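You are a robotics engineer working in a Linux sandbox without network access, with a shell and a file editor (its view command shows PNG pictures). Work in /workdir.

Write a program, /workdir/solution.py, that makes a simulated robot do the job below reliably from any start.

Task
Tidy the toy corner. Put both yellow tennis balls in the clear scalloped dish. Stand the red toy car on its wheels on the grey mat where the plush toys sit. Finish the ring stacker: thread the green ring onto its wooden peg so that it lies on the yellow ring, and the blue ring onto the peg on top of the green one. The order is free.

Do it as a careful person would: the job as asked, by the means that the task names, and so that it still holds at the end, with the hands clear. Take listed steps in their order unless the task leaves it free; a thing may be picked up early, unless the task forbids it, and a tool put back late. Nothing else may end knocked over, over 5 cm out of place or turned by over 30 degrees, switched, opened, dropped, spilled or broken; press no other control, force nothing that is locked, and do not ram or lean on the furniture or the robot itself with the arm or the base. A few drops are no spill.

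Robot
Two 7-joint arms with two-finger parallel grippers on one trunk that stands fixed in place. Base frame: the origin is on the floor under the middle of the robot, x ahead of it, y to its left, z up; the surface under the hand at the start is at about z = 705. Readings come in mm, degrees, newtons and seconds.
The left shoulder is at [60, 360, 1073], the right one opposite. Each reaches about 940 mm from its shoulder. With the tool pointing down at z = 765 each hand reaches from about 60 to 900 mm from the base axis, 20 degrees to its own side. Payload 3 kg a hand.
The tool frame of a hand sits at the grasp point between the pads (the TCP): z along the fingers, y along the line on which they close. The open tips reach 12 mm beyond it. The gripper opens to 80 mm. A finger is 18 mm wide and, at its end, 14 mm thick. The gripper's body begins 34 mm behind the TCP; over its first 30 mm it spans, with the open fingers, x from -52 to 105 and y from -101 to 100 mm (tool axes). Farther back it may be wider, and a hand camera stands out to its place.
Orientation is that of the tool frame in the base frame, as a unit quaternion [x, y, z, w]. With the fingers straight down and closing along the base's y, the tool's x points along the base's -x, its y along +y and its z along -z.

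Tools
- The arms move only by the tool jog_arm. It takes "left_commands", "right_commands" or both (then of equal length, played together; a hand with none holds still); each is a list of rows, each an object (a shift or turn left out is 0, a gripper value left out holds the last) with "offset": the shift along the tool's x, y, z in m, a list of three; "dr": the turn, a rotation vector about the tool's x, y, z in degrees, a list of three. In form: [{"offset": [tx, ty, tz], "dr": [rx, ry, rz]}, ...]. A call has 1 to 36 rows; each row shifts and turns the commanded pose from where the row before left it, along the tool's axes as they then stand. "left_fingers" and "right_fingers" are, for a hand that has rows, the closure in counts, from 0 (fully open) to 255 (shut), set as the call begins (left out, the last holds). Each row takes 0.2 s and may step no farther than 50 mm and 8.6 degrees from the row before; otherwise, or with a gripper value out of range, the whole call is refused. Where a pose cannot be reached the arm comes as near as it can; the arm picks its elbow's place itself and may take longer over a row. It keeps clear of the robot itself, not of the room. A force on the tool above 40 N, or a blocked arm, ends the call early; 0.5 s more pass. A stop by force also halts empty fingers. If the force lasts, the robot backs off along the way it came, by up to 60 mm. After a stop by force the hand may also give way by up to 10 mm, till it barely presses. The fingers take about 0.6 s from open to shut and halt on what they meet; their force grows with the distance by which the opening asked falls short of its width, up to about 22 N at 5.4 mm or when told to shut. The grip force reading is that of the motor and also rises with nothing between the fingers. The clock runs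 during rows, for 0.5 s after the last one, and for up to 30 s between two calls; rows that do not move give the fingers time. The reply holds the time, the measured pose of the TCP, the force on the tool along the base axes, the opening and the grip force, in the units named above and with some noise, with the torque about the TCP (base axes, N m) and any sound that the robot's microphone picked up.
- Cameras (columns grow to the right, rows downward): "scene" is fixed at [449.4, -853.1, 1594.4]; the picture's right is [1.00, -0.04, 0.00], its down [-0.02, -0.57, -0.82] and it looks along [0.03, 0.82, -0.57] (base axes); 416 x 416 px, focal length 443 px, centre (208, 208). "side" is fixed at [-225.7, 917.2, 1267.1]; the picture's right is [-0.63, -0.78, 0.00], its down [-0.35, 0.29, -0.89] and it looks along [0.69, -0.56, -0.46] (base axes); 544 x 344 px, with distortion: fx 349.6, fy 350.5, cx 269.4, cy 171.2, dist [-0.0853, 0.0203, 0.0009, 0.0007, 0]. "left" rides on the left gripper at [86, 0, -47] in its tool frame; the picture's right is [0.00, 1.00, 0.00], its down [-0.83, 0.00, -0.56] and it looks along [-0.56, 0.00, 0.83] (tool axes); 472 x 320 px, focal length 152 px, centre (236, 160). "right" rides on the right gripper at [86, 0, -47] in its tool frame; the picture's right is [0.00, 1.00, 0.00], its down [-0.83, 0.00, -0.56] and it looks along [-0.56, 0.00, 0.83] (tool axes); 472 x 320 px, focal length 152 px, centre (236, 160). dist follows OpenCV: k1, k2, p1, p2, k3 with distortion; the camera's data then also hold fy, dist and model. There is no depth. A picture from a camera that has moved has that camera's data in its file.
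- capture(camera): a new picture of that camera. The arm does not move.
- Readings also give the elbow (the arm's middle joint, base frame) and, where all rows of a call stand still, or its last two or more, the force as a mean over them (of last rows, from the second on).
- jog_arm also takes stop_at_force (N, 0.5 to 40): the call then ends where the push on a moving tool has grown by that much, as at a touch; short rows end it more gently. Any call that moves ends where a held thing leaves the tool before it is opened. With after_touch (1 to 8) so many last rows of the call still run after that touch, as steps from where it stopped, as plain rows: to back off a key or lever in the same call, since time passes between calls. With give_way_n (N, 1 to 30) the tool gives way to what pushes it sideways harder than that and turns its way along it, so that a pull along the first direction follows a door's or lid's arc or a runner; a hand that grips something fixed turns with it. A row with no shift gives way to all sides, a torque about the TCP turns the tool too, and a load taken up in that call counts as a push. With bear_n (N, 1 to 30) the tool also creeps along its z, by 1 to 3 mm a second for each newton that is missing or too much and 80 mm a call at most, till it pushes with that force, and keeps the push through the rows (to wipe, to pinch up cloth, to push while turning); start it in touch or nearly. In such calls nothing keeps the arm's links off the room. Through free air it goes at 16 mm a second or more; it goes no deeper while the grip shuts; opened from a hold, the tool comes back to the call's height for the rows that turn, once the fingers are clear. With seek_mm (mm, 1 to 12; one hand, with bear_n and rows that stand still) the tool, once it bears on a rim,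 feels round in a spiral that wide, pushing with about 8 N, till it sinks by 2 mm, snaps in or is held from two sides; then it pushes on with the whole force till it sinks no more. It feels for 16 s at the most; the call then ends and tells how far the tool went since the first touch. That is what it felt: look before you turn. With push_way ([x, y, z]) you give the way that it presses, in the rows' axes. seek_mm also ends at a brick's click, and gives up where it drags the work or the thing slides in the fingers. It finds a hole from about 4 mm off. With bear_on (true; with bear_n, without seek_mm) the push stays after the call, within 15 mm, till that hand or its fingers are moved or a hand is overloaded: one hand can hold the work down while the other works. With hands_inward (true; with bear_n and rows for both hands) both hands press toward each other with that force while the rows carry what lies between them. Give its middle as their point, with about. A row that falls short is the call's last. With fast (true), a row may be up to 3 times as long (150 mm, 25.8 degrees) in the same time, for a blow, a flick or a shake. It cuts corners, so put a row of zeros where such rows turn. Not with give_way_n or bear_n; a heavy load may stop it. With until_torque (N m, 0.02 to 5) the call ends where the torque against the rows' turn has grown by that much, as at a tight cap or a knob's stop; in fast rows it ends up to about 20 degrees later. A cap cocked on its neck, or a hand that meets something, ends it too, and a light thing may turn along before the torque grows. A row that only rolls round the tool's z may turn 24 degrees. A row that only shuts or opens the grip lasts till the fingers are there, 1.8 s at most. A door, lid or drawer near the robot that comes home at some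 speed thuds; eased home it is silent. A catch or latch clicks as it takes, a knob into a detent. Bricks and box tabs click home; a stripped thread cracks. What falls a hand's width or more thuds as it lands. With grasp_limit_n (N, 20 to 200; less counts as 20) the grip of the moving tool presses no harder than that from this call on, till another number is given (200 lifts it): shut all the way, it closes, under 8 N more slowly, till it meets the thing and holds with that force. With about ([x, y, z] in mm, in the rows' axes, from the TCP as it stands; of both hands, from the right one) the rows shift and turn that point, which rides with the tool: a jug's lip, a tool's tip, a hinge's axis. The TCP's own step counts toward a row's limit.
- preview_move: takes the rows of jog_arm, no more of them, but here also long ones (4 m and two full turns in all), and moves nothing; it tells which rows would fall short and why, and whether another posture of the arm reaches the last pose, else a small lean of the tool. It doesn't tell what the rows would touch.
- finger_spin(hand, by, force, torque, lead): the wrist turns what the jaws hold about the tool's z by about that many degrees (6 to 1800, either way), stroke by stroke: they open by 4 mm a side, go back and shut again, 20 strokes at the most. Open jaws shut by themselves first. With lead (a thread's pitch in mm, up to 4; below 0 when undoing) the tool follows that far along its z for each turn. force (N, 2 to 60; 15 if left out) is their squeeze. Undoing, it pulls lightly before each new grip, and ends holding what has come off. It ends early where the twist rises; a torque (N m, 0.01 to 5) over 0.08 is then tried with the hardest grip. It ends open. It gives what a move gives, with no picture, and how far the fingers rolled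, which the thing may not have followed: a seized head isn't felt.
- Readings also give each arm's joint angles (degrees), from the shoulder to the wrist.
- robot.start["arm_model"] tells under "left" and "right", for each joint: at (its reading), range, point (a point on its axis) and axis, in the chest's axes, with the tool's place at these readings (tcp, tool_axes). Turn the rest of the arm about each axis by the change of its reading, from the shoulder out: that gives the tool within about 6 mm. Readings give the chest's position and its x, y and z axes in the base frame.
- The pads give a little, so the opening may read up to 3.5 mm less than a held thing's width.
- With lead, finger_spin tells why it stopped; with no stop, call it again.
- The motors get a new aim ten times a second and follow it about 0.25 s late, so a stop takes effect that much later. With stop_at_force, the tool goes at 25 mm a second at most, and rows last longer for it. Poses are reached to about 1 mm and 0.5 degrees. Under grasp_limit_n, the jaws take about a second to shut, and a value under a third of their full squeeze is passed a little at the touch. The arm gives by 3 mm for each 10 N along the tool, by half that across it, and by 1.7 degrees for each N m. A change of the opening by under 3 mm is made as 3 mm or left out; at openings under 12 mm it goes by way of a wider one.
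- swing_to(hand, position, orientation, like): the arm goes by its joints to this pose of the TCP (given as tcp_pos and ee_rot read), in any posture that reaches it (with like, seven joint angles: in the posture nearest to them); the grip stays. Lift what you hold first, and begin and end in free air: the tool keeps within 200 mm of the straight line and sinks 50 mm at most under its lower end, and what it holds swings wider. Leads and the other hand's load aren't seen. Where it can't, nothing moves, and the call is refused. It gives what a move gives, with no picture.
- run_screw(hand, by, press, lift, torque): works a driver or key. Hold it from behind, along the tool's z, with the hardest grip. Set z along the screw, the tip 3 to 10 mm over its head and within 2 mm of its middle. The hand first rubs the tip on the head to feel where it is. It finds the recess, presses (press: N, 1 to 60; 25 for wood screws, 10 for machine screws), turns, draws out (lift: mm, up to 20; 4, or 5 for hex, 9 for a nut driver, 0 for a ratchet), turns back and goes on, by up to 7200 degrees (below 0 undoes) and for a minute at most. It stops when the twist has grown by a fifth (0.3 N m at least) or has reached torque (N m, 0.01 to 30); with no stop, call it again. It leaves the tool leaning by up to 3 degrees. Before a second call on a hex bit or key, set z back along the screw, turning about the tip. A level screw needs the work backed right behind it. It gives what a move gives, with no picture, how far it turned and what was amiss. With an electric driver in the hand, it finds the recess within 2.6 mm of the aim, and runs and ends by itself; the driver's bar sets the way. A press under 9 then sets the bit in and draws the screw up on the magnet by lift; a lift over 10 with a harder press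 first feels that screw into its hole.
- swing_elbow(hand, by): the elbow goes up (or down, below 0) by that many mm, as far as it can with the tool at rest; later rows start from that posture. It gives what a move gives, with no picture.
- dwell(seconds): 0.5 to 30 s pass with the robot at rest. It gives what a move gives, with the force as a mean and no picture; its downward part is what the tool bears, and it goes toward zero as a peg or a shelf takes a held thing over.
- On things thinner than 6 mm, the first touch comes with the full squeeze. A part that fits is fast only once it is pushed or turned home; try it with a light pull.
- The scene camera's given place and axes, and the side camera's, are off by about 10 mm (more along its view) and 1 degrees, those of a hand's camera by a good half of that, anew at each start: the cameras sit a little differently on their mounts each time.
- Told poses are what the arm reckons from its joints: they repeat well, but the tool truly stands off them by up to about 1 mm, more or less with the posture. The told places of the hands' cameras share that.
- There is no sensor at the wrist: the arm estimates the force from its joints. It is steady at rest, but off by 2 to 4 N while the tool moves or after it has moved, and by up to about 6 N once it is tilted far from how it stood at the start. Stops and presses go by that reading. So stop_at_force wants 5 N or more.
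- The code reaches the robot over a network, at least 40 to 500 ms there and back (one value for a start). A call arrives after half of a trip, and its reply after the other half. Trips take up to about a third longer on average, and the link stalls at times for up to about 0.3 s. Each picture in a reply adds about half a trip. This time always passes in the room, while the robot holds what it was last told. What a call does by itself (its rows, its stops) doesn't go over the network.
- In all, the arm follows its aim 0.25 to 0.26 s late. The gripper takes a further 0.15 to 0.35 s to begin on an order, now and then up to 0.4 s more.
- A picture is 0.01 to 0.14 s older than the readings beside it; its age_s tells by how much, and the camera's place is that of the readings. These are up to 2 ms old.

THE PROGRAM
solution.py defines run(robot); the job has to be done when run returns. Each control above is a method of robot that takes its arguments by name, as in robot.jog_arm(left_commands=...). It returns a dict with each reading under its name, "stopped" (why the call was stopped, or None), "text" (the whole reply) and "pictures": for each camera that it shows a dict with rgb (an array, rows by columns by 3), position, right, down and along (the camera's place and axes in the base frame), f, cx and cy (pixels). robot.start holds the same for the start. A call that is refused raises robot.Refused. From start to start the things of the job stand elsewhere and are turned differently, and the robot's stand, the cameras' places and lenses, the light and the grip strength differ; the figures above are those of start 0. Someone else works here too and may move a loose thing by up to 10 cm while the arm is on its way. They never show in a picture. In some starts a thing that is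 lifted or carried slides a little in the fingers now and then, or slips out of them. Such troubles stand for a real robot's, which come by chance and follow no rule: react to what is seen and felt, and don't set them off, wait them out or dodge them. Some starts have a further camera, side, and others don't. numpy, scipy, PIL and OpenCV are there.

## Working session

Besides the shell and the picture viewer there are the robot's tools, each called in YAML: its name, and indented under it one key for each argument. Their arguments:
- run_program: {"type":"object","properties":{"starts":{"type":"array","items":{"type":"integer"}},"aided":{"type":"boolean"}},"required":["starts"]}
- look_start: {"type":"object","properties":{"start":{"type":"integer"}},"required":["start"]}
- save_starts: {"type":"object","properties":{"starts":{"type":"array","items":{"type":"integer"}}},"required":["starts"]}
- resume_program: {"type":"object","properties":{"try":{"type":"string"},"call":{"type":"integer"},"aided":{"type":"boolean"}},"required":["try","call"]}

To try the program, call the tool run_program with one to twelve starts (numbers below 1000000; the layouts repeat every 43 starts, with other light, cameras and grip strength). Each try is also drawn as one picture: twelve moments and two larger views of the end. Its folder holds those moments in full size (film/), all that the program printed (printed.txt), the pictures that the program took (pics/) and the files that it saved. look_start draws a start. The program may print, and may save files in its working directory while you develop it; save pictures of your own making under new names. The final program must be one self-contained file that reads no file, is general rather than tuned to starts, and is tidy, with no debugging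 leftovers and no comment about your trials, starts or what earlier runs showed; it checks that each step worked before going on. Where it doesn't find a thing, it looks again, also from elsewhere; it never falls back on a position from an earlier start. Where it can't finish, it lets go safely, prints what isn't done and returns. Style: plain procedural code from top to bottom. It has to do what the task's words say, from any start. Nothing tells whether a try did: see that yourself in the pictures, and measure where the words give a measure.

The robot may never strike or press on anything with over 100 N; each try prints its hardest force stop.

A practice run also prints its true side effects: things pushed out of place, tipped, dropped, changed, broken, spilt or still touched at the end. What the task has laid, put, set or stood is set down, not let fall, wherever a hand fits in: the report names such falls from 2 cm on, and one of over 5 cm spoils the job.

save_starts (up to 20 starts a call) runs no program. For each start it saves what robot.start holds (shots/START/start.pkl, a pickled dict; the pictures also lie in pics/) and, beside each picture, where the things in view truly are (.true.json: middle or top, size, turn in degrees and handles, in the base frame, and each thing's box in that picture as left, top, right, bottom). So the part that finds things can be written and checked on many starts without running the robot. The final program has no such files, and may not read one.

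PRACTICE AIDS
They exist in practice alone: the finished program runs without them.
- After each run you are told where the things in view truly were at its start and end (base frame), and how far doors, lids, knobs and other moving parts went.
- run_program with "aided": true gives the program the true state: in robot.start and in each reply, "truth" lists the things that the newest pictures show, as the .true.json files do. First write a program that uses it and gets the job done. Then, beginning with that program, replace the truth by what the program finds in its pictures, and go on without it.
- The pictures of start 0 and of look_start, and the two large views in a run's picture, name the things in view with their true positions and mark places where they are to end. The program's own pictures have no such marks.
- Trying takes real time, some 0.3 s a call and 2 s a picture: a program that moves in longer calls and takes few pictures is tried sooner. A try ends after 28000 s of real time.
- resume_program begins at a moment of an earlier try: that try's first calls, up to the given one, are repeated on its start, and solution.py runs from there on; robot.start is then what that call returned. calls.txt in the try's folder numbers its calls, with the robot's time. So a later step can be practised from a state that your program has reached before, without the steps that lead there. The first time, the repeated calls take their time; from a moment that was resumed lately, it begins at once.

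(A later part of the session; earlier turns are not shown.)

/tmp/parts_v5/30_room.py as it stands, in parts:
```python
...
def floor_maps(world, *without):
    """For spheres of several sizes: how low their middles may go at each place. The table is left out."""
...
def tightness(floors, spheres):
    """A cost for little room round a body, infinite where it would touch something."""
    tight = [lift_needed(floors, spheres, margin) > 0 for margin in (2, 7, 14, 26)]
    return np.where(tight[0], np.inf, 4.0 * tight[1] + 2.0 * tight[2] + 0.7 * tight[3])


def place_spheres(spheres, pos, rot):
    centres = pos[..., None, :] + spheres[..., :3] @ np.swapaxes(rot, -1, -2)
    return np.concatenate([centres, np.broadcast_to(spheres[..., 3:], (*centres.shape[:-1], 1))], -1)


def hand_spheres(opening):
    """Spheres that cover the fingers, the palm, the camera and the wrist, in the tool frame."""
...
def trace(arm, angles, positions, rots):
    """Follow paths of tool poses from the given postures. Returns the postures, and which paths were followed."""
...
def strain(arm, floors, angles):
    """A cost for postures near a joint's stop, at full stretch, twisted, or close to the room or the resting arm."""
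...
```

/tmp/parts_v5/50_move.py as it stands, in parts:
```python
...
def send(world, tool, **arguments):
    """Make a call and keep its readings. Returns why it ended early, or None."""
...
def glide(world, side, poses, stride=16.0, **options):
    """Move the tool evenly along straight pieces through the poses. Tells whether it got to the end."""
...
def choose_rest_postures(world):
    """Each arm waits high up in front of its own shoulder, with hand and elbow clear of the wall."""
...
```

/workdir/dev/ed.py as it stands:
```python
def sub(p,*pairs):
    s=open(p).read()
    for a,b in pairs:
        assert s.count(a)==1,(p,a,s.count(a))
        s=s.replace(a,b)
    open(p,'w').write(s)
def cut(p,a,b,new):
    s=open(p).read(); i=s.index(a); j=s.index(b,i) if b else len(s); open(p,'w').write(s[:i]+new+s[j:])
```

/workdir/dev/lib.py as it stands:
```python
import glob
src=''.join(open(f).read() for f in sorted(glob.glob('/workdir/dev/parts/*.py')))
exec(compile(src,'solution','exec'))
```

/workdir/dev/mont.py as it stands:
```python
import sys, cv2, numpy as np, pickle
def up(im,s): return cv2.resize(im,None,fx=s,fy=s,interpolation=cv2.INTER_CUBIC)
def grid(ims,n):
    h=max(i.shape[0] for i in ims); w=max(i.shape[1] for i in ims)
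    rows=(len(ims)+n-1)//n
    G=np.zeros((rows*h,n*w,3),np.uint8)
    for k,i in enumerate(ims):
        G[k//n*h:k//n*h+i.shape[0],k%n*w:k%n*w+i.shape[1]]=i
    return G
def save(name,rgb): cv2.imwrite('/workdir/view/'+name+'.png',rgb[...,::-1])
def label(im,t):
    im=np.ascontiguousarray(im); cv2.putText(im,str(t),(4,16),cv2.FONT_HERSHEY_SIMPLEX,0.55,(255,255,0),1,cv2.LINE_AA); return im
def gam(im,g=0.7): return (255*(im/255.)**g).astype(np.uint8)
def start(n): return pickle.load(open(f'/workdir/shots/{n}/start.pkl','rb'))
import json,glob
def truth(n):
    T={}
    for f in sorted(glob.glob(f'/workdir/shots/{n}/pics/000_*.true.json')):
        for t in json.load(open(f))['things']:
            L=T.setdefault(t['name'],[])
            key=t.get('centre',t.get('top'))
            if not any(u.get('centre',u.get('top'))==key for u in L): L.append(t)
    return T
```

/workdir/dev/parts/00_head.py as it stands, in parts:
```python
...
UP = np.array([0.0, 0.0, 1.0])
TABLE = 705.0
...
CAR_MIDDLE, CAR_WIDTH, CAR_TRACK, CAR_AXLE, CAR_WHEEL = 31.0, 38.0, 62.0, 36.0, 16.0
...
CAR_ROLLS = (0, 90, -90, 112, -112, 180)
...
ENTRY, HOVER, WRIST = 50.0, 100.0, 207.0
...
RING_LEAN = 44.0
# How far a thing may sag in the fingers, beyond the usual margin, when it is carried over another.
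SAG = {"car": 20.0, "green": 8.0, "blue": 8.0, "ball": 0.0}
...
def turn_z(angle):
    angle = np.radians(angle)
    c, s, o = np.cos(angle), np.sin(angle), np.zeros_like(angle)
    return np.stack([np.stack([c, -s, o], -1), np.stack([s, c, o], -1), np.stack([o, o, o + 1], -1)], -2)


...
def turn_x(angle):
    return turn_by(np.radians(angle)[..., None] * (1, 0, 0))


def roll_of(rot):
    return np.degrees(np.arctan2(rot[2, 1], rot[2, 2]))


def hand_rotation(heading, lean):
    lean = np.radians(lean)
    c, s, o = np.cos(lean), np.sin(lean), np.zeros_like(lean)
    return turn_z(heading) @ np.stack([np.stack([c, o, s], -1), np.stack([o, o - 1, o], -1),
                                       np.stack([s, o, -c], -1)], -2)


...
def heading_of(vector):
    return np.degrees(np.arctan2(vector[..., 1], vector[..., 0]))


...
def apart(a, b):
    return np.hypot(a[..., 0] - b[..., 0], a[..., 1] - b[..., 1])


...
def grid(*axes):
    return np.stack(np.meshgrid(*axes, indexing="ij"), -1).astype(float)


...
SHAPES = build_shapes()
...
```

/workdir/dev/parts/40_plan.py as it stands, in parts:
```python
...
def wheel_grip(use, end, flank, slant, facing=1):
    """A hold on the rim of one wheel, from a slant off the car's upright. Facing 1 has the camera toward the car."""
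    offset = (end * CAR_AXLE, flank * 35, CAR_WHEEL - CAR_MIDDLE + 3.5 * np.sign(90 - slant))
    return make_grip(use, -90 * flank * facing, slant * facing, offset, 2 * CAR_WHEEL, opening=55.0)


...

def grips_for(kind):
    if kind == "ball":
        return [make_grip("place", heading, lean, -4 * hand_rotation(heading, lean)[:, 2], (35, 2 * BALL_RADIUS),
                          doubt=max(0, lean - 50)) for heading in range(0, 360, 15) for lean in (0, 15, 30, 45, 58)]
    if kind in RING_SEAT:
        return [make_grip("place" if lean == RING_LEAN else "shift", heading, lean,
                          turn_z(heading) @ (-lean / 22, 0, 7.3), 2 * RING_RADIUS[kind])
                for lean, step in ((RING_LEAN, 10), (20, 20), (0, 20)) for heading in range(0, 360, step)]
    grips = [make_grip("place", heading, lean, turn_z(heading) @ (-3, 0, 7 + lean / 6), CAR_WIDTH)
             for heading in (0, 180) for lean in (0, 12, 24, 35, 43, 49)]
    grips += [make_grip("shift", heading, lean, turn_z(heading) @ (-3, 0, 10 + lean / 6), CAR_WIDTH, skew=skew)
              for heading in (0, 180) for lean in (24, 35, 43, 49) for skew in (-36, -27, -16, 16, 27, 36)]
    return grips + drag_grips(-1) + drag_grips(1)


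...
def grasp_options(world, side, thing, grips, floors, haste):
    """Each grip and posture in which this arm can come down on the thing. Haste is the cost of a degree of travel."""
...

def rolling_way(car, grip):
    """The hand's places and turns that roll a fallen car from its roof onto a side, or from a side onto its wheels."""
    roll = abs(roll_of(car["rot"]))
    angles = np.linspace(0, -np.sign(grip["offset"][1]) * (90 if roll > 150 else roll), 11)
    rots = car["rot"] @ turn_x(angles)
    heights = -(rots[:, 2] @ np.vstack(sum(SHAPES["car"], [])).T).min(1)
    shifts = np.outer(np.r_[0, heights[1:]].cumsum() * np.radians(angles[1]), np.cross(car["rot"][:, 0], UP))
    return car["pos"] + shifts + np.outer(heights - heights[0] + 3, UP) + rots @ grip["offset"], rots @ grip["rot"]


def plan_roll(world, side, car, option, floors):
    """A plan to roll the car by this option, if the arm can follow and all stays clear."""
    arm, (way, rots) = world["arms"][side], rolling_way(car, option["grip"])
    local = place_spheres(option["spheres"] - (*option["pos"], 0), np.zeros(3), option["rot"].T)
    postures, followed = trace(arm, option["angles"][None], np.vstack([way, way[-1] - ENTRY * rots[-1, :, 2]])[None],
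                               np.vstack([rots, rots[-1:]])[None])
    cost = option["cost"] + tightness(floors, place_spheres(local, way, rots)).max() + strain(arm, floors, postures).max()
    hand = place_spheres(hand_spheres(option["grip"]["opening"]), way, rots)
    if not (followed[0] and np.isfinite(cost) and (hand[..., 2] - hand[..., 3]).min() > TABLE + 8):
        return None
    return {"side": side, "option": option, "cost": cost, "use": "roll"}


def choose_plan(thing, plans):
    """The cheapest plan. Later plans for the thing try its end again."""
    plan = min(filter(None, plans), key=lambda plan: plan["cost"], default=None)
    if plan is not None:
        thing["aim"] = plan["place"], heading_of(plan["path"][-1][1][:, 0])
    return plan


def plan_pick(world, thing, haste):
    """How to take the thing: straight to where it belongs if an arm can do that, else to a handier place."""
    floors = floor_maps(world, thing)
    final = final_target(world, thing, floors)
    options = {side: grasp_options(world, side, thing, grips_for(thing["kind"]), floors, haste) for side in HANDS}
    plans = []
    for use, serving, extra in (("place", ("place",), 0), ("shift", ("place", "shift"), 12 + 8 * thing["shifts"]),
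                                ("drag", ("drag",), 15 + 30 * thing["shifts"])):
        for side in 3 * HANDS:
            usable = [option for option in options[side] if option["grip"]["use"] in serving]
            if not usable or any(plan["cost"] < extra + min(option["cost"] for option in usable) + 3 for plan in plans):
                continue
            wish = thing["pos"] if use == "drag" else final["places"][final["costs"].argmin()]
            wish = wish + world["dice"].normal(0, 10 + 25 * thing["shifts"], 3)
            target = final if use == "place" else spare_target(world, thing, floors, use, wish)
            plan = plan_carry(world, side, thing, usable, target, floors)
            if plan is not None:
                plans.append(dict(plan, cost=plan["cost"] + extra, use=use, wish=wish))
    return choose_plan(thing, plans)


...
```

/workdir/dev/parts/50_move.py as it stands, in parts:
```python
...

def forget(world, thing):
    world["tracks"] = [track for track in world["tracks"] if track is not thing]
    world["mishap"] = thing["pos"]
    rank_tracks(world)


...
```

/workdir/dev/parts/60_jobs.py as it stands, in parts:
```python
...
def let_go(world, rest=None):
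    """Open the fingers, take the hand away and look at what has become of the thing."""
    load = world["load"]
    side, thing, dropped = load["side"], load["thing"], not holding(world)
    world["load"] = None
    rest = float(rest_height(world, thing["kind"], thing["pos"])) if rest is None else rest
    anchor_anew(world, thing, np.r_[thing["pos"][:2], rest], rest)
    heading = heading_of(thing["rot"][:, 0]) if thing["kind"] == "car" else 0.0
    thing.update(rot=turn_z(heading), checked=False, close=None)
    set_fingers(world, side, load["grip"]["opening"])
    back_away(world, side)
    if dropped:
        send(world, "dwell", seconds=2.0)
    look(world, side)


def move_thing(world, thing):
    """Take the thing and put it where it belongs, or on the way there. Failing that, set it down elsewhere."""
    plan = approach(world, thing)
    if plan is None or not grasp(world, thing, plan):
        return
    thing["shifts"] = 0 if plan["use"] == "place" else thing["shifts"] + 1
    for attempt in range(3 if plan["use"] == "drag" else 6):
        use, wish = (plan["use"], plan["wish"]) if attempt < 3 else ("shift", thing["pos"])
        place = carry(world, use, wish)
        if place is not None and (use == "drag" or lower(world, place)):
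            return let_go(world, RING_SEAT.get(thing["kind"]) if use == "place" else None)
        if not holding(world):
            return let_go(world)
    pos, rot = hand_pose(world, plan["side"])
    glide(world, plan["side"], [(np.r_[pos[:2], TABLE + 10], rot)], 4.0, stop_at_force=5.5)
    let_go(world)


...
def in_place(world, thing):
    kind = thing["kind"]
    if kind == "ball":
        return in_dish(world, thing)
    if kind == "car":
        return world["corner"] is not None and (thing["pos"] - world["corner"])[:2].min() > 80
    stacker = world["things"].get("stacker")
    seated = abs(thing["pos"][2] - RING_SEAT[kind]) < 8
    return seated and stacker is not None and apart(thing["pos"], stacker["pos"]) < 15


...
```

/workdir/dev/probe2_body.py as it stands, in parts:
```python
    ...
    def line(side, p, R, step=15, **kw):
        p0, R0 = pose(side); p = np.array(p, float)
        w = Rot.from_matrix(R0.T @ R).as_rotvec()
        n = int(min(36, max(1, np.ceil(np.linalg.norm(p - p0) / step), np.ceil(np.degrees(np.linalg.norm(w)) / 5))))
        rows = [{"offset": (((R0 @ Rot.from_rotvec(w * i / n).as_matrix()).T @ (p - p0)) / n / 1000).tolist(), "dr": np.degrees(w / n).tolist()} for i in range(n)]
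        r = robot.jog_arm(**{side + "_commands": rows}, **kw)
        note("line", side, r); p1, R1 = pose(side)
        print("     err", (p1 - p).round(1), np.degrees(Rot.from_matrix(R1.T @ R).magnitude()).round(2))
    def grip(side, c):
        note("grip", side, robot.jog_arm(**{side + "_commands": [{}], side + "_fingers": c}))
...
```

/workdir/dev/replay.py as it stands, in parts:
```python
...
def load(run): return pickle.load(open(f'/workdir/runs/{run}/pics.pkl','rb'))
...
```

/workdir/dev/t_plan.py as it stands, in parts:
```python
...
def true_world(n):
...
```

```bash
cd /workdir/dev; python3 - <<'E'
from ed import *
cut('parts/40_plan.py','def rolling_way(','def choose_plan(','''def rolling_way(car, grip):
    """The hand's places and turns that roll a fallen car a quarter turn over the table, away from the held flank."""
    angles = np.linspace(0, -90 * np.sign(grip["offset"][1]), 11)
    rots = car["rot"] @ turn_x(angles)
    heights = -(rots[:, 2] @ np.vstack(sum(SHAPES["car"], [])).T).min(1)
    shifts = np.outer(np.r_[0, heights[1:]].cumsum() * np.radians(angles[1]), np.cross(car["rot"][:, 0], UP))
    return car["pos"] + shifts + np.outer(heights - heights[0] + 3, UP) + rots @ grip["offset"], rots @ grip["rot"]


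def plan_roll(world, side, car, option, floors):
    """A plan to roll the car from this option, if the arm can follow and all stays clear."""
    arm, (way, rots) = world["arms"][side], rolling_way(car, option["grip"])
    hand = place_spheres(hand_spheres(option["grip"]["opening"]), way, rots)
    if (hand[..., 2] - hand[..., 3]).min() < TABLE + 8 or (hand[:, 6:, 2] - hand[:, 6:, 3]).min() < TABLE + 12:
        return None
    held = place_spheres(option["spheres"] - (*option["pos"], 0), np.zeros(3), option["rot"].T)
    postures, followed = trace(arm, option["angles"][None], np.vstack([way, way[-1] - ENTRY * rots[-1, :, 2]])[None],
                               np.vstack([rots, rots[-1:]])[None])
    cost = tightness(floors, place_spheres(held, way, rots)).max() + strain(arm, floors, postures).max()
    if not followed[0] or not np.isfinite(cost):
        return None
    return {"side": side, "option": option, "cost": (option["cost"] + cost) / 2, "place": car["pos"],
            "path": list(zip(way, rots)), "use": "roll"}


''')
sub('parts/40_plan.py',('''def grips_for(kind):
''','''def has_fallen(thing):
    return thing["kind"] == "car" and abs(roll_of(thing["rot"])) > 45


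def fallen_grips(roll):
    """Holds on an upper wheel of a fallen car: to roll it over or, where it lies on a side, to drag it nearer."""
    flanks = (-1, 1) if abs(roll) > 150 else (np.sign(roll),)
    grips = [wheel_grip("roll", end, flank, abs(roll) - 90 + lean, facing)
             for end, flank, lean, facing in grid((-1, 1), flanks, range(21, 58, 6), (-1, 1)).reshape(-1, 4)]
    if len(flanks) == 1:
        grips += [dict(wheel_grip("drag", end, flanks[0], 90), rot=turn_x(-roll) @ hand_rotation(heading, lean))
                  for end, heading, lean in grid((-1, 1), range(0, 360, 30), (20, 46)).reshape(-1, 3)]
    return grips


def grips_for(thing):
    kind = thing["kind"]
    if has_fallen(thing):
        return fallen_grips(roll_of(thing["rot"]))
'''),
('''    options = {side: grasp_options(world, side, thing, grips_for(thing["kind"]), floors, haste) for side in HANDS}
    plans = []
''','''    options = {side: grasp_options(world, side, thing, grips_for(thing), floors, haste) for side in HANDS}
    plans = list(filter(None, [plan_roll(world, side, thing, option, floors)
                               for side in HANDS for option in options[side] if option["grip"]["use"] == "roll"]))
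'''))
E
cat > t_right2.py <<'E'
from t_plan import *
rng=np.random.default_rng(int(sys.argv[1]))
for n in map(int,sys.argv[2:]):
    w=true_world(n); choose_rest_postures(w); th=w['things']['car']; p0=th['pos'].copy(); line=[]; t0=time.time()
    for roll in (90,-90,112,-112,180):
        th.update(pos=p0+(*rng.uniform(-30,30,2),0),rot=turn_z(rng.uniform(0,360))@turn_x(float(roll)),shifts=0); th.pop('aim',None)
        roof=heading_of(th['rot'][:,2 if roll!=180 else 1])
        p=plan_pick(w,th,0.01)
        line.append('r%d roof%4.0f %s'%(roll,roof,'NONE    ' if p is None else '%s%s%3.0f'%(p['side'][0].upper(),p['use'],p['cost'])))
    print(n,p0[:2],'%.0fs'%(time.time()-t0),' | '.join(line),flush=True)
E
python3 t_right2.py 0 $(seq 0 20); cat /tmp/ra.txt
```

```text
0 [912. 179.] 6s r90 roof -75 Ldrag 20 | r-90 roof  59 Ldrag 18 | r112 roof 106 Ldrag 19 | r-112 roof  91 Ldrag 20 | r180 roof 173 NONE    
1 [ 771. -117.] 8s r90 roof 105 Rroll  3 | r-90 roof 100 Rdrag 16 | r112 roof 143 Rdrag 17 | r-112 roof  89 Rdrag 16 | r180 roof 144 NONE    
2 [896. 246.] 5s r90 roof -41 Ldrag 19 | r-90 roof-158 Ldrag 20 | r112 roof-114 Ldrag 18 | r-112 roof-154 Ldrag 19 | r180 roof  51 NONE    
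3 [920. 219.] 5s r90 roof 134 Ldrag 27 | r-90 roof  13 Ldrag 19 | r112 roof -69 Ldrag 18 | r-112 roof-108 Ldrag 18 | r180 roof -71 NONE    
4 [921. 127.] 6s r90 roof -57 Ldrag 20 | r-90 roof -28 Ldrag 24 | r112 roof  41 Ldrag 19 | r-112 roof  64 Ldrag 19 | r180 roof  90 NONE    
5 [902.  95.] 7s r90 roof -92 Ldrag 22 | r-90 roof   3 Ldrag 27 | r112 roof-167 Ldrag 23 | r-112 roof -14 Ldrag 23 | r180 roof 172 NONE    
6 [941. 192.] 5s r90 roof -85 Ldrag 24 | r-90 roof  75 Ldrag 21 | r112 roof-130 Ldrag 19 | r-112 roof 174 NONE     | r180 roof   6 NONE    
7 [ 906. -163.] 7s r90 roof-115 Rdrag 21 | r-90 roof -49 Rdrag 20 | r112 roof -84 Rdrag 19 | r-112 roof  64 Rdrag 22 | r180 roof -66 NONE    
8 [951. 227.] 4s r90 roof-102 Ldrag 20 | r-90 roof 177 NONE     | r112 roof -45 NONE     | r-112 roof -71 Ldrag 20 | r180 roof  14 NONE    
9 [ 925. -134.] 7s r90 roof 136 Rdrag 22 | r-90 roof -71 Rdrag 25 | r112 roof -38 Rdrag 22 | r-112 roof 106 Rdrag 21 | r180 roof-151 NONE    
10 [916. 232.] 6s r90 roof -62 Ldrag 18 | r-90 roof -17 Ldrag 20 | r112 roof-139 Ldrag 21 | r-112 roof-115 Ldrag 17 | r180 roof-171 NONE    
11 [ 619. -150.] 8s r90 roof-139 Ldrag 17 | r-90 roof-146 Rdrag 16 | r112 roof -24 Rdrag 16 | r-112 roof -30 Rdrag 16 | r180 roof 179 NONE    
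12 [804.  -6.] 11s r90 roof -39 Rdrag 19 | r-90 roof 150 Rdrag 19 | r112 roof 112 Rdrag 18 | r-112 roof -81 Rdrag 19 | r180 roof -97 NONE    
13 [874. -75.] 7s r90 roof-172 Rdrag 28 | r-90 roof-155 NONE     | r112 roof -20 Rdrag 20 | r-112 roof  76 Rdrag 20 | r180 roof 178 NONE    
14 [ 790. -398.] 5s r90 roof -67 Rdrag 25 | r-90 roof-128 Rdrag 18 | r112 roof-121 Rdrag 18 | r-112 roof 136 Rdrag 18 | r180 roof-137 NONE    
15 [ 896. -395.] 7s r90 roof -31 Rdrag 22 | r-90 roof -14 Rdrag 22 | r112 roof-166 Rdrag 22 | r-112 roof 161 Rdrag 21 | r180 roof -94 NONE    
16 [ 894. -140.] 7s r90 roof-162 Rdrag 23 | r-90 roof -53 Rdrag 21 | r112 roof -67 Rdrag 21 | r-112 roof-153 Rdrag 24 | r180 roof  85 NONE    
17 [879.  49.] 8s r90 roof -59 Ldrag 21 | r-90 roof  18 Ldrag 21 | r112 roof  -9 Ldrag 21 | r-112 roof -75 Ldrag 20 | r180 roof -90 NONE    
18 [ 877. -349.] 4s r90 roof -40 Rdrag 18 | r-90 roof  83 Rdrag 18 | r112 roof -97 Rdrag 18 | r-112 roof   1 Rdrag 20 | r180 roof-139 NONE    
19 [931. 183.] 5s r90 roof-174 NONE     | r-90 roof-129 Ldrag 24 | r112 roof  64 Ldrag 22 | r-112 roof 134 Ldrag 23 | r180 roof-153 NONE    
20 [ 890. -249.] 7s r90 roof -76 Rdrag 25 | r-90 roof  27 Rdrag 28 | r112 roof -91 Rdrag 26 | r-112 roof-129 Rdrag 30 | r180 roof 122 NONE    
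```

```bash
cd /workdir/dev; cat > t_right3.py <<'E'
from t_plan import *
n=int(sys.argv[1]); w=true_world(n); choose_rest_postures(w); th=w['things']['car']; fl=floor_maps(w,th); print(w['arms']['right']['range'])
if len(sys.argv)>3: th['pos'][:2]=float(sys.argv[3]),float(sys.argv[4])
for h in range(0,360,45):
    th['rot']=turn_z(float(h))@turn_x(float(sys.argv[2])); out=[]
    for side in HANDS:
        G=[g for g in grips_for(th) if g['use']=='roll']; O=grasp_options(w,side,th,G,fl,0.01); c=dict(table=0,follow=0,tight=0,strain=0,ok=0)
        for o in O:
            arm,(way,rots)=w['arms'][side],rolling_way(th,o['grip']); hand=place_spheres(hand_spheres(55.),way,rots); low=hand[...,2]-hand[...,3]-TABLE
            if low.min()<8 or low[:,6:].min()<12: c['table']+=1; continue
            held=place_spheres(o['spheres']-(*o['pos'],0),np.zeros(3),o['rot'].T)
            P,f=trace(arm,o['angles'][None],way[None],rots[None])
            k='follow' if not f[0] else 'tight' if not np.isfinite(tightness(fl,place_spheres(held,way,rots)).max()) else 'strain' if not np.isfinite(strain(arm,fl,P).max()) else 'ok'; c[k]+=1
        out.append('%s %d %s'%(side[0],len(O),c))
    print('roof %4.0f'%heading_of(th['rot'][:,2]),*out)
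E
python3 t_right3.py 14 90 817 -364; python3 t_right3.py 14 90 600 100
```

```text
[[-164.  -99. -164.    6. -164.  -33. -209.]
 [ 164.   99.  164.  174.  164.  179.  119.]]
roof  -90 l 0 {'table': 0, 'follow': 0, 'tight': 0, 'strain': 0, 'ok': 0} r 0 {'table': 0, 'follow': 0, 'tight': 0, 'strain': 0, 'ok': 0}
roof  -45 l 0 {'table': 0, 'follow': 0, 'tight': 0, 'strain': 0, 'ok': 0} r 0 {'table': 0, 'follow': 0, 'tight': 0, 'strain': 0, 'ok': 0}
roof   -0 l 0 {'table': 0, 'follow': 0, 'tight': 0, 'strain': 0, 'ok': 0} r 0 {'table': 0, 'follow': 0, 'tight': 0, 'strain': 0, 'ok': 0}
roof   45 l 0 {'table': 0, 'follow': 0, 'tight': 0, 'strain': 0, 'ok': 0} r 0 {'table': 0, 'follow': 0, 'tight': 0, 'strain': 0, 'ok': 0}
roof   90 l 0 {'table': 0, 'follow': 0, 'tight': 0, 'strain': 0, 'ok': 0} r 30 {'table': 20, 'follow': 0, 'tight': 10, 'strain': 0, 'ok': 0}
roof  135 l 0 {'table': 0, 'follow': 0, 'tight': 0, 'strain': 0, 'ok': 0} r 57 {'table': 44, 'follow': 13, 'tight': 0, 'strain': 0, 'ok': 0}
roof  180 l 0 {'table': 0, 'follow': 0, 'tight': 0, 'strain': 0, 'ok': 0} r 18 {'table': 14, 'follow': 4, 'tight': 0, 'strain': 0, 'ok': 0}
roof -135 l 0 {'table': 0, 'follow': 0, 'tight': 0, 'strain': 0, 'ok': 0} r 48 {'table': 38, 'follow': 10, 'tight': 0, 'strain': 0, 'ok': 0}
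[[-164.  -99. -164.    6. -164.  -33. -209.]
 [ 164.   99.  164.  174.  164.  179.  119.]]
roof  -90 l 46 {'table': 34, 'follow': 0, 'tight': 0, 'strain': 12, 'ok': 0} r 60 {'table': 49, 'follow': 11, 'tight': 0, 'strain': 0, 'ok': 0}
roof  -45 l 13 {'table': 12, 'follow': 1, 'tight': 0, 'strain': 0, 'ok': 0} r 40 {'table': 31, 'follow': 0, 'tight': 0, 'strain': 0, 'ok': 9}
roof   -0 l 22 {'table': 18, 'follow': 3, 'tight': 0, 'strain': 0, 'ok': 1} r 3 {'table': 3, 'follow': 0, 'tight': 0, 'strain': 0, 'ok': 0}
roof   45 l 61 {'table': 45, 'follow': 0, 'tight': 10, 'strain': 0, 'ok': 6} r 0 {'table': 0, 'follow': 0, 'tight': 0, 'strain': 0, 'ok': 0}
roof   90 l 45 {'table': 36, 'follow': 0, 'tight': 9, 'strain': 0, 'ok': 0} r 0 {'table': 0, 'follow': 0, 'tight': 0, 'strain': 0, 'ok': 0}
roof  135 l 49 {'table': 37, 'follow': 12, 'tight': 0, 'strain': 0, 'ok': 0} r 61 {'table': 41, 'follow': 4, 'tight': 16, 'strain': 0, 'ok': 0}
roof  180 l 78 {'table': 63, 'follow': 13, 'tight': 0, 'strain': 0, 'ok': 2} r 94 {'table': 66, 'follow': 28, 'tight': 0, 'strain': 0, 'ok': 0}
roof -135 l 79 {'table': 55, 'follow': 0, 'tight': 0, 'strain': 5, 'ok': 19} r 67 {'table': 54, 'follow': 13, 'tight': 0, 'strain': 0, 'ok': 0}
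```

```bash
cd /workdir/dev; python3 - <<'E'
from ed import *
cut('parts/40_plan.py','def fallen_grips(','def grips_for(','''def fallen_grips(roll):
    """Holds on an upper wheel of a fallen car: to roll it over or, where it lies on a side, to drag it nearer.

    A roll may end so many degrees short of the next way to rest, into which the car then tips by itself.
    """
    flanks, rest = ((-1, 1), 90) if abs(roll) > 150 else ((np.sign(roll),), 0)
    choices = grid((-1, 1), flanks, (0, 12, 24), (25, 40, 50, 60), (-1, 1)).reshape(-1, 5)
    grips = [dict(wheel_grip("roll", end, flank, rest + short + lean, facing),
                  roll=flank * (rest + short - abs(roll)), cost=short / 6) for end, flank, short, lean, facing in choices]
    if not rest:
        grips += [dict(wheel_grip("drag", end, flanks[0], 90), rot=turn_x(-roll) @ hand_rotation(heading, lean))
                  for end, heading, lean in grid((-1, 1), range(0, 360, 30), (20, 46)).reshape(-1, 3)]
    return grips


''')
sub('parts/40_plan.py',('''    angles = np.linspace(0, -90 * np.sign(grip["offset"][1]), 11)
''','''    angles = np.linspace(0, grip["roll"], 11)
'''),('''roll a fallen car a quarter turn over the table, away from the held flank."""''','''roll a fallen car over the table."""'''),
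('3.5 * np.sign(90 - slant)','5 * np.cos(np.radians(slant))'))
E
python3 t_right3.py 14 90 817 -364; python3 t_right3.py 14 90 600 100;  python3 t_right3.py 14 112 600 100;  python3 t_right3.py 14 180 600 100; cat /tmp/ra.txt
```

```text
[[-164.  -99. -164.    6. -164.  -33. -209.]
 [ 164.   99.  164.  174.  164.  179.  119.]]
roof  -90 l 0 {'table': 0, 'follow': 0, 'tight': 0, 'strain': 0, 'ok': 0} r 24 {'table': 14, 'follow': 6, 'tight': 0, 'strain': 0, 'ok': 4}
roof  -45 l 0 {'table': 0, 'follow': 0, 'tight': 0, 'strain': 0, 'ok': 0} r 12 {'table': 8, 'follow': 0, 'tight': 3, 'strain': 0, 'ok': 1}
roof   -0 l 0 {'table': 0, 'follow': 0, 'tight': 0, 'strain': 0, 'ok': 0} r 4 {'table': 2, 'follow': 2, 'tight': 0, 'strain': 0, 'ok': 0}
roof   45 l 0 {'table': 0, 'follow': 0, 'tight': 0, 'strain': 0, 'ok': 0} r 6 {'table': 6, 'follow': 0, 'tight': 0, 'strain': 0, 'ok': 0}
roof   90 l 0 {'table': 0, 'follow': 0, 'tight': 0, 'strain': 0, 'ok': 0} r 65 {'table': 34, 'follow': 7, 'tight': 24, 'strain': 0, 'ok': 0}
roof  135 l 0 {'table': 0, 'follow': 0, 'tight': 0, 'strain': 0, 'ok': 0} r 134 {'table': 68, 'follow': 66, 'tight': 0, 'strain': 0, 'ok': 0}
roof  180 l 0 {'table': 0, 'follow': 0, 'tight': 0, 'strain': 0, 'ok': 0} r 47 {'table': 19, 'follow': 28, 'tight': 0, 'strain': 0, 'ok': 0}
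roof -135 l 0 {'table': 0, 'follow': 0, 'tight': 0, 'strain': 0, 'ok': 0} r 95 {'table': 45, 'follow': 50, 'tight': 0, 'strain': 0, 'ok': 0}
[[-164.  -99. -164.    6. -164.  -33. -209.]
 [ 164.   99.  164.  174.  164.  179.  119.]]
roof  -90 l 85 {'table': 49, 'follow': 0, 'tight': 14, 'strain': 20, 'ok': 2} r 123 {'table': 54, 'follow': 69, 'tight': 0, 'strain': 0, 'ok': 0}
roof  -45 l 43 {'table': 25, 'follow': 15, 'tight': 0, 'strain': 0, 'ok': 3} r 87 {'table': 40, 'follow': 0, 'tight': 5, 'strain': 0, 'ok': 42}
roof   -0 l 65 {'table': 34, 'follow': 16, 'tight': 0, 'strain': 0, 'ok': 15} r 36 {'table': 22, 'follow': 0, 'tight': 0, 'strain': 0, 'ok': 14}
roof   45 l 109 {'table': 51, 'follow': 1, 'tight': 25, 'strain': 0, 'ok': 32} r 15 {'table': 11, 'follow': 4, 'tight': 0, 'strain': 0, 'ok': 0}
roof   90 l 127 {'table': 60, 'follow': 18, 'tight': 25, 'strain': 0, 'ok': 24} r 12 {'table': 12, 'follow': 0, 'tight': 0, 'strain': 0, 'ok': 0}
roof  135 l 106 {'table': 51, 'follow': 53, 'tight': 2, 'strain': 0, 'ok': 0} r 89 {'table': 48, 'follow': 12, 'tight': 29, 'strain': 0, 'ok': 0}
roof  180 l 187 {'table': 89, 'follow': 78, 'tight': 0, 'strain': 0, 'ok': 20} r 166 {'table': 76, 'follow': 90, 'tight': 0, 'strain': 0, 'ok': 0}
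roof -135 l 136 {'table': 74, 'follow': 0, 'tight': 4, 'strain': 21, 'ok': 37} r 140 {'table': 62, 'follow': 78, 'tight': 0, 'strain': 0, 'ok': 0}
[[-164.  -99. -164.    6. -164.  -33. -209.]
 [ 164.   99.  164.  174.  164.  179.  119.]]
roof  -90 l 56 {'table': 40, 'follow': 0, 'tight': 8, 'strain': 8, 'ok': 0} r 83 {'table': 41, 'follow': 42, 'tight': 0, 'strain': 0, 'ok': 0}
roof  -45 l 15 {'table': 8, 'follow': 7, 'tight': 0, 'strain': 0, 'ok': 0} r 49 {'table': 23, 'follow': 2, 'tight': 4, 'strain': 0, 'ok': 20}
roof   -0 l 26 {'table': 14, 'follow': 12, 'tight': 0, 'strain': 0, 'ok': 0} r 4 {'table': 2, 'follow': 0, 'tight': 0, 'strain': 0, 'ok': 2}
roof   45 l 74 {'table': 40, 'follow': 0, 'tight': 15, 'strain': 0, 'ok': 19} r 0 {'table': 0, 'follow': 0, 'tight': 0, 'strain': 0, 'ok': 0}
roof   90 l 51 {'table': 21, 'follow': 10, 'tight': 20, 'strain': 0, 'ok': 0} r 0 {'table': 0, 'follow': 0, 'tight': 0, 'strain': 0, 'ok': 0}
roof  135 l 67 {'table': 40, 'follow': 27, 'tight': 0, 'strain': 0, 'ok': 0} r 45 {'table': 28, 'follow': 0, 'tight': 17, 'strain': 0, 'ok': 0}
roof  180 l 125 {'table': 68, 'follow': 53, 'tight': 0, 'strain': 0, 'ok': 4} r 143 {'table': 79, 'follow': 64, 'tight': 0, 'strain': 0, 'ok': 0}
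roof -135 l 118 {'table': 82, 'follow': 2, 'tight': 7, 'strain': 8, 'ok': 19} r 82 {'table': 42, 'follow': 40, 'tight': 0, 'strain': 0, 'ok': 0}
[[-164.  -99. -164.    6. -164.  -33. -209.]
 [ 164.   99.  164.  174.  164.  179.  119.]]
roof  -90 l 154 {'table': 28, 'follow': 30, 'tight': 15, 'strain': 22, 'ok': 59} r 122 {'table': 12, 'follow': 110, 'tight': 0, 'strain': 0, 'ok': 0}
roof  -45 l 132 {'table': 26, 'follow': 91, 'tight': 0, 'strain': 1, 'ok': 14} r 108 {'table': 22, 'follow': 6, 'tight': 10, 'strain': 0, 'ok': 70}
roof   -0 l 217 {'table': 43, 'follow': 124, 'tight': 0, 'strain': 0, 'ok': 50} r 197 {'table': 38, 'follow': 145, 'tight': 0, 'strain': 1, 'ok': 13}
roof   45 l 228 {'table': 44, 'follow': 4, 'tight': 0, 'strain': 45, 'ok': 135} r 155 {'table': 24, 'follow': 131, 'tight': 0, 'strain': 0, 'ok': 0}
roof   90 l 154 {'table': 28, 'follow': 30, 'tight': 15, 'strain': 22, 'ok': 59} r 122 {'table': 12, 'follow': 110, 'tight': 0, 'strain': 0, 'ok': 0}
roof  135 l 132 {'table': 26, 'follow': 91, 'tight': 0, 'strain': 1, 'ok': 14} r 108 {'table': 22, 'follow': 6, 'tight': 10, 'strain': 0, 'ok': 70}
roof  180 l 217 {'table': 43, 'follow': 124, 'tight': 0, 'strain': 0, 'ok': 50} r 197 {'table': 38, 'follow': 145, 'tight': 0, 'strain': 1, 'ok': 13}
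roof -135 l 228 {'table': 44, 'follow': 4, 'tight': 0, 'strain': 45, 'ok': 135} r 155 {'table': 24, 'follow': 131, 'tight': 0, 'strain': 0, 'ok': 0}
```

```bash
cd /workdir/dev; python3 - <<'E'
from ed import *
cut('parts/40_plan.py','def plan_roll(','def choose_plan(','''def plan_roll(world, side, car, options, floors):
    """The cheapest of the options from which the hand can roll the car with room to spare."""
    arm = world["arms"][side]
    way, rots = map(np.array, zip(*(rolling_way(car, option["grip"]) for option in options)))
    costs, pos, rot, angles, spheres = (np.array([option[key] for option in options])
                                        for key in ("cost", "pos", "rot", "angles", "spheres"))
    spheres[..., :3] = (spheres[..., :3] - pos[:, None]) @ rot
    costs += tightness(floors, place_spheres(spheres[:, None], way, rots)).max(1)
    hand = place_spheres(hand_spheres(WHEEL_OPENING), way, rots)
    room = (hand[..., 2] - hand[..., 3]).min((1, 2)) - TABLE
    postures, followed = trace(arm, angles, np.hstack([way, way[:, -1:] - ENTRY * rots[:, -1:, :, 2]]),
                               np.hstack([rots, rots[:, -1:]]))
    costs = np.where(followed & (room > 9), costs + strain(arm, floors, postures).max(1) + 40 / room, np.inf)
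    best = costs.argmin()
    if not np.isfinite(costs[best]):
        return None
    return {"side": side, "option": options[best], "cost": costs[best], "place": car["pos"],
            "path": list(zip(way[best], rots[best]))}


''')
sub('parts/00_head.py',('''# How far a thing may sag''','''# The opening with which the fingers go round one wheel of the car.
WHEEL_OPENING = 55.0
# How far a thing may sag'''))
sub('parts/40_plan.py',('2 * CAR_WHEEL, opening=55.0)','2 * CAR_WHEEL, WHEEL_OPENING)'),
('''    plans = list(filter(None, [plan_roll(world, side, thing, option, floors)
                               for side in HANDS for option in options[side] if option["grip"]["use"] == "roll"]))
''','''    plans = []
    for side in HANDS:
        usable = [option for option in options[side] if option["grip"]["use"] == "roll"]
        plan = plan_roll(world, side, thing, usable, floors) if usable else None
        if plan is not None:
            plans.append(dict(plan, cost=plan["cost"] / 2, use="roll"))
'''))
sub('parts/60_jobs.py',('''    thing["shifts"] = 0 if plan["use"] == "place" else thing["shifts"] + 1
''','''    thing["shifts"] = 0 if plan["use"] in ("place", "roll") else thing["shifts"] + 1
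    if plan["use"] == "roll":
        glide(world, plan["side"], list(zip(*rolling_way(thing, plan["option"]["grip"]))), 4.0, stop_at_force=14)
        return let_go(world)
'''),
('''    if dropped:
        send(world, "dwell", seconds=2.0)
''','''    if dropped:
        note_mishap(world, thing)
        send(world, "dwell", seconds=2.0)
'''),
('''def forget(world, thing):
    world["tracks"] = [track for track in world["tracks"] if track is not thing]
    world["mishap"] = thing["pos"]
''','''def note_mishap(world, thing):
    """A thing has slipped or is missing. If it is the car, it may from now on be lying on a side or on its roof."""
    world["mishap"] = thing["pos"]
    if thing["kind"] == "car":
        world["rolls"] = CAR_ROLLS


def forget(world, thing):
    world["tracks"] = [track for track in world["tracks"] if track is not thing]
    note_mishap(world, thing)
'''),
('''        return world["corner"] is not None and (thing["pos"] - world["corner"])[:2].min() > 80
''','''        on_mat = world["corner"] is not None and (thing["pos"] - world["corner"])[:2].min() > 80
        return on_mat and not has_fallen(thing)
'''))
E
cat > t_right2.py <<'E'
from t_plan import *
rng=np.random.default_rng(int(sys.argv[1]))
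for n in map(int,sys.argv[2:]):
    w=true_world(n); choose_rest_postures(w); th=w['things']['car']; p0=th['pos'].copy(); line=[]; t0=time.time()
    for roll in (90,-90,112,180):
        th.update(pos=p0+(*rng.uniform(-30,30,2),0),rot=turn_z(rng.uniform(0,360))@turn_x(float(roll)),shifts=0); th.pop('aim',None); out='r%d:'%roll
        for k in range(6):
            p=plan_pick(w,th,0.01)
            if p is None: out+='NONE'; break
            out+='%s%s%.0f '%(p['side'][0].upper(),p['use'][0],p['cost']); g=p['option']['grip']
            if p['use']=='roll':
                r=roll_of(th['rot']); th['pos']=(p['path'][-1][0]-p['path'][-1][1]@g['rot'].T@g['offset'])*(1,1,0)+736*UP
                if abs(r)<150: break
                th['rot']=turn_z(heading_of(th['rot'][:,0]))@turn_x(-90*np.sign(g['roll'])); th['shifts']=0
            else:
                e=np.sign(g['offset'][0]); ax=th['rot'][:,0]*e; free=th['pos']-36*ax; r=roll_of(th['rot'])
                for q,_ in p['path']:
                    ax=(q-free)*(1,1,0); ax/=np.linalg.norm(ax); free=q-72*ax
                R=turn_z(heading_of(ax*e))@turn_x(r); th.update(rot=R,pos=(q-R@g['offset'])*(1,1,0)+736*UP); th['shifts']+=1
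        else: out+='STUCK'
        line.append(out)
    print(n,p0[:2],'%.0fs'%(time.time()-t0),' | '.join(line),flush=True)
E
python3 t_right2.py 0 $(seq 0 20); cat /tmp/ra.txt
```

```text
0 [912. 179.] 10s r90:Ld20 Lr3  | r-90:Ld18 Lr6  | r112:Ld19 Ld46 Ld76 Ld108 Ld136 Ld166 STUCK | r180:NONE
1 [ 771. -117.] 12s r90:Rd18 Rd48 Rd77 Rd107 Rd137 Rd167 STUCK | r-90:Rr3  | r112:Rr4  | r180:Rr3 Rd17 Rr8 
2 [896. 246.] 5s r90:Ld18 Lr3  | r-90:Ld20 Lr3  | r112:Ld19 Lr7  | r180:NONE
3 [920. 219.] 6s r90:Ld19 Lr3  | r-90:Ld19 Lr3  | r112:Ld20 Lr5  | r180:NONE
4 [921. 127.] 7s r90:Ld20 Lr2  | r-90:Ld20 Lr5  | r112:Ld20 Lr5  | r180:NONE
5 [902.  95.] 11s r90:Ld24 Lr4  | r-90:Ld26 Ld47 Ld76 Ld106 Ld138 Ld166 STUCK | r112:Ld22 Ld46 Lr7  | r180:NONE
6 [941. 192.] 4s r90:Ld19 Lr3  | r-90:Ld20 Lr3  | r112:NONE | r180:NONE
7 [ 906. -163.] 17s r90:Rd21 Rd47 Rd77 Rd106 Rr4  | r-90:Rd24 Rr5  | r112:Rd22 Rd47 Rd77 Rd108 Rd137 Rd166 STUCK | r180:NONE
8 [951. 227.] 3s r90:Ld19 Lr2  | r-90:NONE | r112:NONE | r180:NONE
9 [ 925. -134.] 16s r90:Rd21 Rd48 Rr7  | r-90:Rd21 Rd47 Rr4  | r112:Rd28 Rd48 Rd77 Rd107 Rd138 Rd168 STUCK | r180:NONE
10 [916. 232.] 6s r90:Ld18 Lr4  | r-90:Ld22 Lr3  | r112:Ld21 Lr4  | r180:NONE
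11 [ 619. -150.] 6s r90:Rr5  | r-90:Rd16 Rd46 Rr2  | r112:Rr4  | r180:Rr3 Rr4 
12 [804.  -6.] 14s r90:Rd19 Rd48 Rr7  | r-90:Rd21 Rd49 Rr4  | r112:Rd18 Rd47 Rd76 Rr4  | r180:NONE
13 [874. -75.] 11s r90:Rd31 Rd48 Lr5  | r-90:Rd20 Lr13  | r112:Rd21 Rr8  | r180:NONE
14 [ 790. -398.] 13s r90:Rd18 Rd47 Rd77 Rd107 Rd137 Rd168 STUCK | r-90:Rd20 Rd48 Rd78 Rr4  | r112:Rd19 Rd48 Rd77 Rd108 Rr7  | r180:NONE
15 [ 896. -395.] 18s r90:Rd23 Rd50 Rd79 Rd108 Rd139 Rr5  | r-90:Rd21 Rd48 Rd78 Rr5  | r112:Rd20 Rd47 Rd79 Rd107 Rd138 Rd171 STUCK | r180:NONE
16 [ 894. -140.] 13s r90:Rd21 Rr5  | r-90:Rd22 Rr4  | r112:Rd26 Rd48 Rd78 Rd108 Rd137 Rd168 STUCK | r180:NONE
17 [879.  49.] 15s r90:Ld20 Ld47 Ld78 Ld107 Ld137 Ld169 STUCK | r-90:Ld20 Lr3  | r112:Ld20 Lr4  | r180:NONE
18 [ 877. -349.] 13s r90:Rd19 Rr5  | r-90:Rd18 Rd47 Rd77 Rd107 Rd138 Rr7  | r112:Rd17 Rd46 Rd76 Rd108 Rd138 Rd168 STUCK | r180:NONE
19 [931. 183.] 7s r90:NONE | r-90:Ld23 Lr4  | r112:Ld24 Ld46 Ld76 Ld107 Ld138 Ld167 STUCK | r180:NONE
20 [ 890. -249.] 29s r90:Rd23 Rd49 Rd78 Ld108 Rd137 Rr6  | r-90:Rd27 Rd49 Rd77 Rd107 Rd138 Rd170 STUCK | r112:Rd25 Rd48 Rd78 Rd108 Ld137 Lr3  | r180:NONE
447 708.755448102951Traceback (most recent call last):
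  File "<stdin>", line 36, in <module>
  File "/workdir/dev/ed.py", line 4, in sub
    assert s.count(a)==1,(p,a,s.count(a))
           ^^^^^^^^^^^^^
AssertionError: ('parts/60_jobs.py', 'def forget(world, thing):\n    world["tracks"] = [track for track in world["tracks"] if track is not thing]\n    world["mishap"] = thing["pos"]\n', 0)
```

```bash
cd /workdir/dev; python3 - <<'E'
from ed import *
sub('parts/60_jobs.py',('''    thing["shifts"] = 0 if plan["use"] == "place" else thing["shifts"] + 1
''','''    thing["shifts"] = 0 if plan["use"] in ("place", "roll") else thing["shifts"] + 1
    if plan["use"] == "roll":
        glide(world, plan["side"], list(zip(*rolling_way(thing, plan["option"]["grip"]))), 4.0, stop_at_force=14)
        return let_go(world)
'''),
('''    if dropped:
        send(world, "dwell", seconds=2.0)
''','''    if dropped:
        note_mishap(world, thing)
        send(world, "dwell", seconds=2.0)
'''),
('''        return world["corner"] is not None and (thing["pos"] - world["corner"])[:2].min() > 80
''','''        on_mat = world["corner"] is not None and (thing["pos"] - world["corner"])[:2].min() > 80
        return on_mat and not has_fallen(thing)
'''))
E
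grep -n "def forget" -B2 -A6 parts/*.py; grep -n "def let_go\|def move_thing" parts/*.py
cat > t_rolls2.py <<'E'
import pickle,sys,collections
from lib import *
O=pickle.load(open(sys.argv[1],'rb')); S=collections.Counter(); gaps=[]
for name,i,u,d,vis,fits in O:
    fits=sorted([f for f in fits if f['quality']>=0.6],key=lambda f:-f['quality']-f['match'])
    at=[f for f in fits if u is not None and apart(f['pos'],np.array(u['centre']))<45]
    if u is not None and vis and d<400:
        if not at: S['miss']+=1; print('miss',name,i,'d%.0f'%d)
        elif at[0]['roll']!=0: S['wrong']+=1; print('wrong',name,i,'d%.0f'%d,[(f['roll'],round(f['quality'],2),round(f['match'],2)) for f in at])
        else:
            S['ok']+=1; o=[f for f in at if f['roll']]
            if o: gaps.append(at[0]['quality']+at[0]['match']-o[0]['quality']-o[0]['match'])
    for f in fits:
        if f['distance']<600 and not any(f is g for g in at): S['false%d'%f['roll']]+=1; print('false',name,i,f['pos'].round(),f['roll'],'q%.2f m%.2f d%.0f'%(f['quality'],f['match'],f['distance']))
print(S,np.sort(gaps).round(2)[:30])
E
python3 t_rolls2.py /tmp/rolls_a.pkl
```

```text
parts/50_move.py-182-
parts/50_move.py-183-
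parts/50_move.py:184:def forget(world, thing):
parts/50_move.py-185-    world["tracks"] = [track for track in world["tracks"] if track is not thing]
parts/50_move.py-186-    world["mishap"] = thing["pos"]
parts/50_move.py-187-    rank_tracks(world)
parts/50_move.py-188-
parts/50_move.py-189-
parts/50_move.py-190-def check_on(world, thing):
parts/60_jobs.py:118:def let_go(world, rest=None):
parts/60_jobs.py:135:def move_thing(world, thing):
miss 020_start195 33 d389
false 020_start196 41 [ 623. -205.  733.] -112 q0.67 m0.50 d514
false 020_start198 1 [ 599. -500.  736.] -112 q0.68 m0.73 d466
false 020_start198 1 [ 599. -501.  734.] 112 q0.67 m0.73 d469
false 020_start200 17 [ 635. -148.  737.] 180 q0.65 m0.86 d468
false 020_start201 25 [ 717. -384.  730.] 180 q0.75 m0.51 d211
false 023_start122 1 [ 600. -599.  736.] -112 q0.64 m0.66 d456
false 023_start36 17 [ 633. -339.  736.] 180 q0.71 m0.59 d429
false 023_start36 39 [969. 554. 735.] -90 q0.73 m0.95 d568
false 023_start36 39 [993. 562. 737.] -112 q0.63 m0.99 d591
false 023_start36 39 [992. 548. 736.] 180 q0.69 m0.93 d586
false 023_start36 39 [984. 553. 736.] 90 q0.69 m0.91 d581
false 023_start36 39 [989. 558. 735.] 112 q0.66 m0.95 d587
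false 023_start79 9 [1032.  -74.  731.] 90 q0.66 m0.96 d476
false 023_start79 10 [1028.  -67.  735.] -90 q0.61 m1.00 d446
false 023_start79 13 [825.  62. 739.] 180 q0.63 m0.42 d397
false 024_start165 47 [1032.  -58.  734.] -90 q0.71 m0.89 d401
false 024_start73 1 [ 651. -852.  734.] 112 q0.61 m0.67 d484
false 024_start73 1 [ 650. -850.  736.] -112 q0.61 m0.67 d482
false 024_start73 33 [835. 134. 735.] 90 q0.74 m0.78 d557
false 024_start73 37 [ 636. -386.  739.] 180 q0.61 m0.41 d327
false 024_start75 2 [1119. -522.  737.] -112 q0.67 m0.87 d579
false 024_start75 2 [1083. -542.  736.] 180 q0.61 m0.62 d557
miss 024_start75 30 d355
false 024_start76 1 [ 601. -498.  737.] -112 q0.64 m0.52 d459
false 024_start77 1 [ 649. -651.  735.] -112 q0.64 m0.67 d478
false 024_start77 1 [ 652. -653.  733.] 112 q0.64 m0.67 d481
false 024_start81 29 [ 866. -214.  736.] -90 q0.62 m0.58 d492
false 024_start81 37 [ 890. -206.  731.] 112 q0.60 m0.54 d481
false 024_start81 37 [ 882. -195.  738.] -90 q0.65 m0.42 d466
false 024_start82 1 [ 600. -601.  734.] 112 q0.70 m0.67 d469
false 024_start82 1 [ 600. -600.  735.] -112 q0.68 m0.67 d467
false 024_start82 2 [1058. -283.  736.] -112 q0.75 m0.95 d535
false 024_start82 2 [1070. -292.  737.] 112 q0.71 m0.88 d546
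false 024_start84 5 [1025. -115.  735.] -90 q0.64 m0.76 d574
false 024_start84 24 [957. 556. 735.] 90 q0.73 m0.50 d568
Counter({'ok': 196, 'false-112': 10, 'false112': 7, 'false180': 7, 'false-90': 6, 'false90': 4, 'miss': 2}) [0.03 0.13 0.17 0.19 0.23 0.24 0.26 0.26 0.27 0.27 0.28 0.29 0.3  0.3
 0.3  0.32 0.33 0.33 0.34 0.34 0.34 0.35 0.35 0.36 0.37 0.38 0.38 0.39
 0.39 0.39]
```

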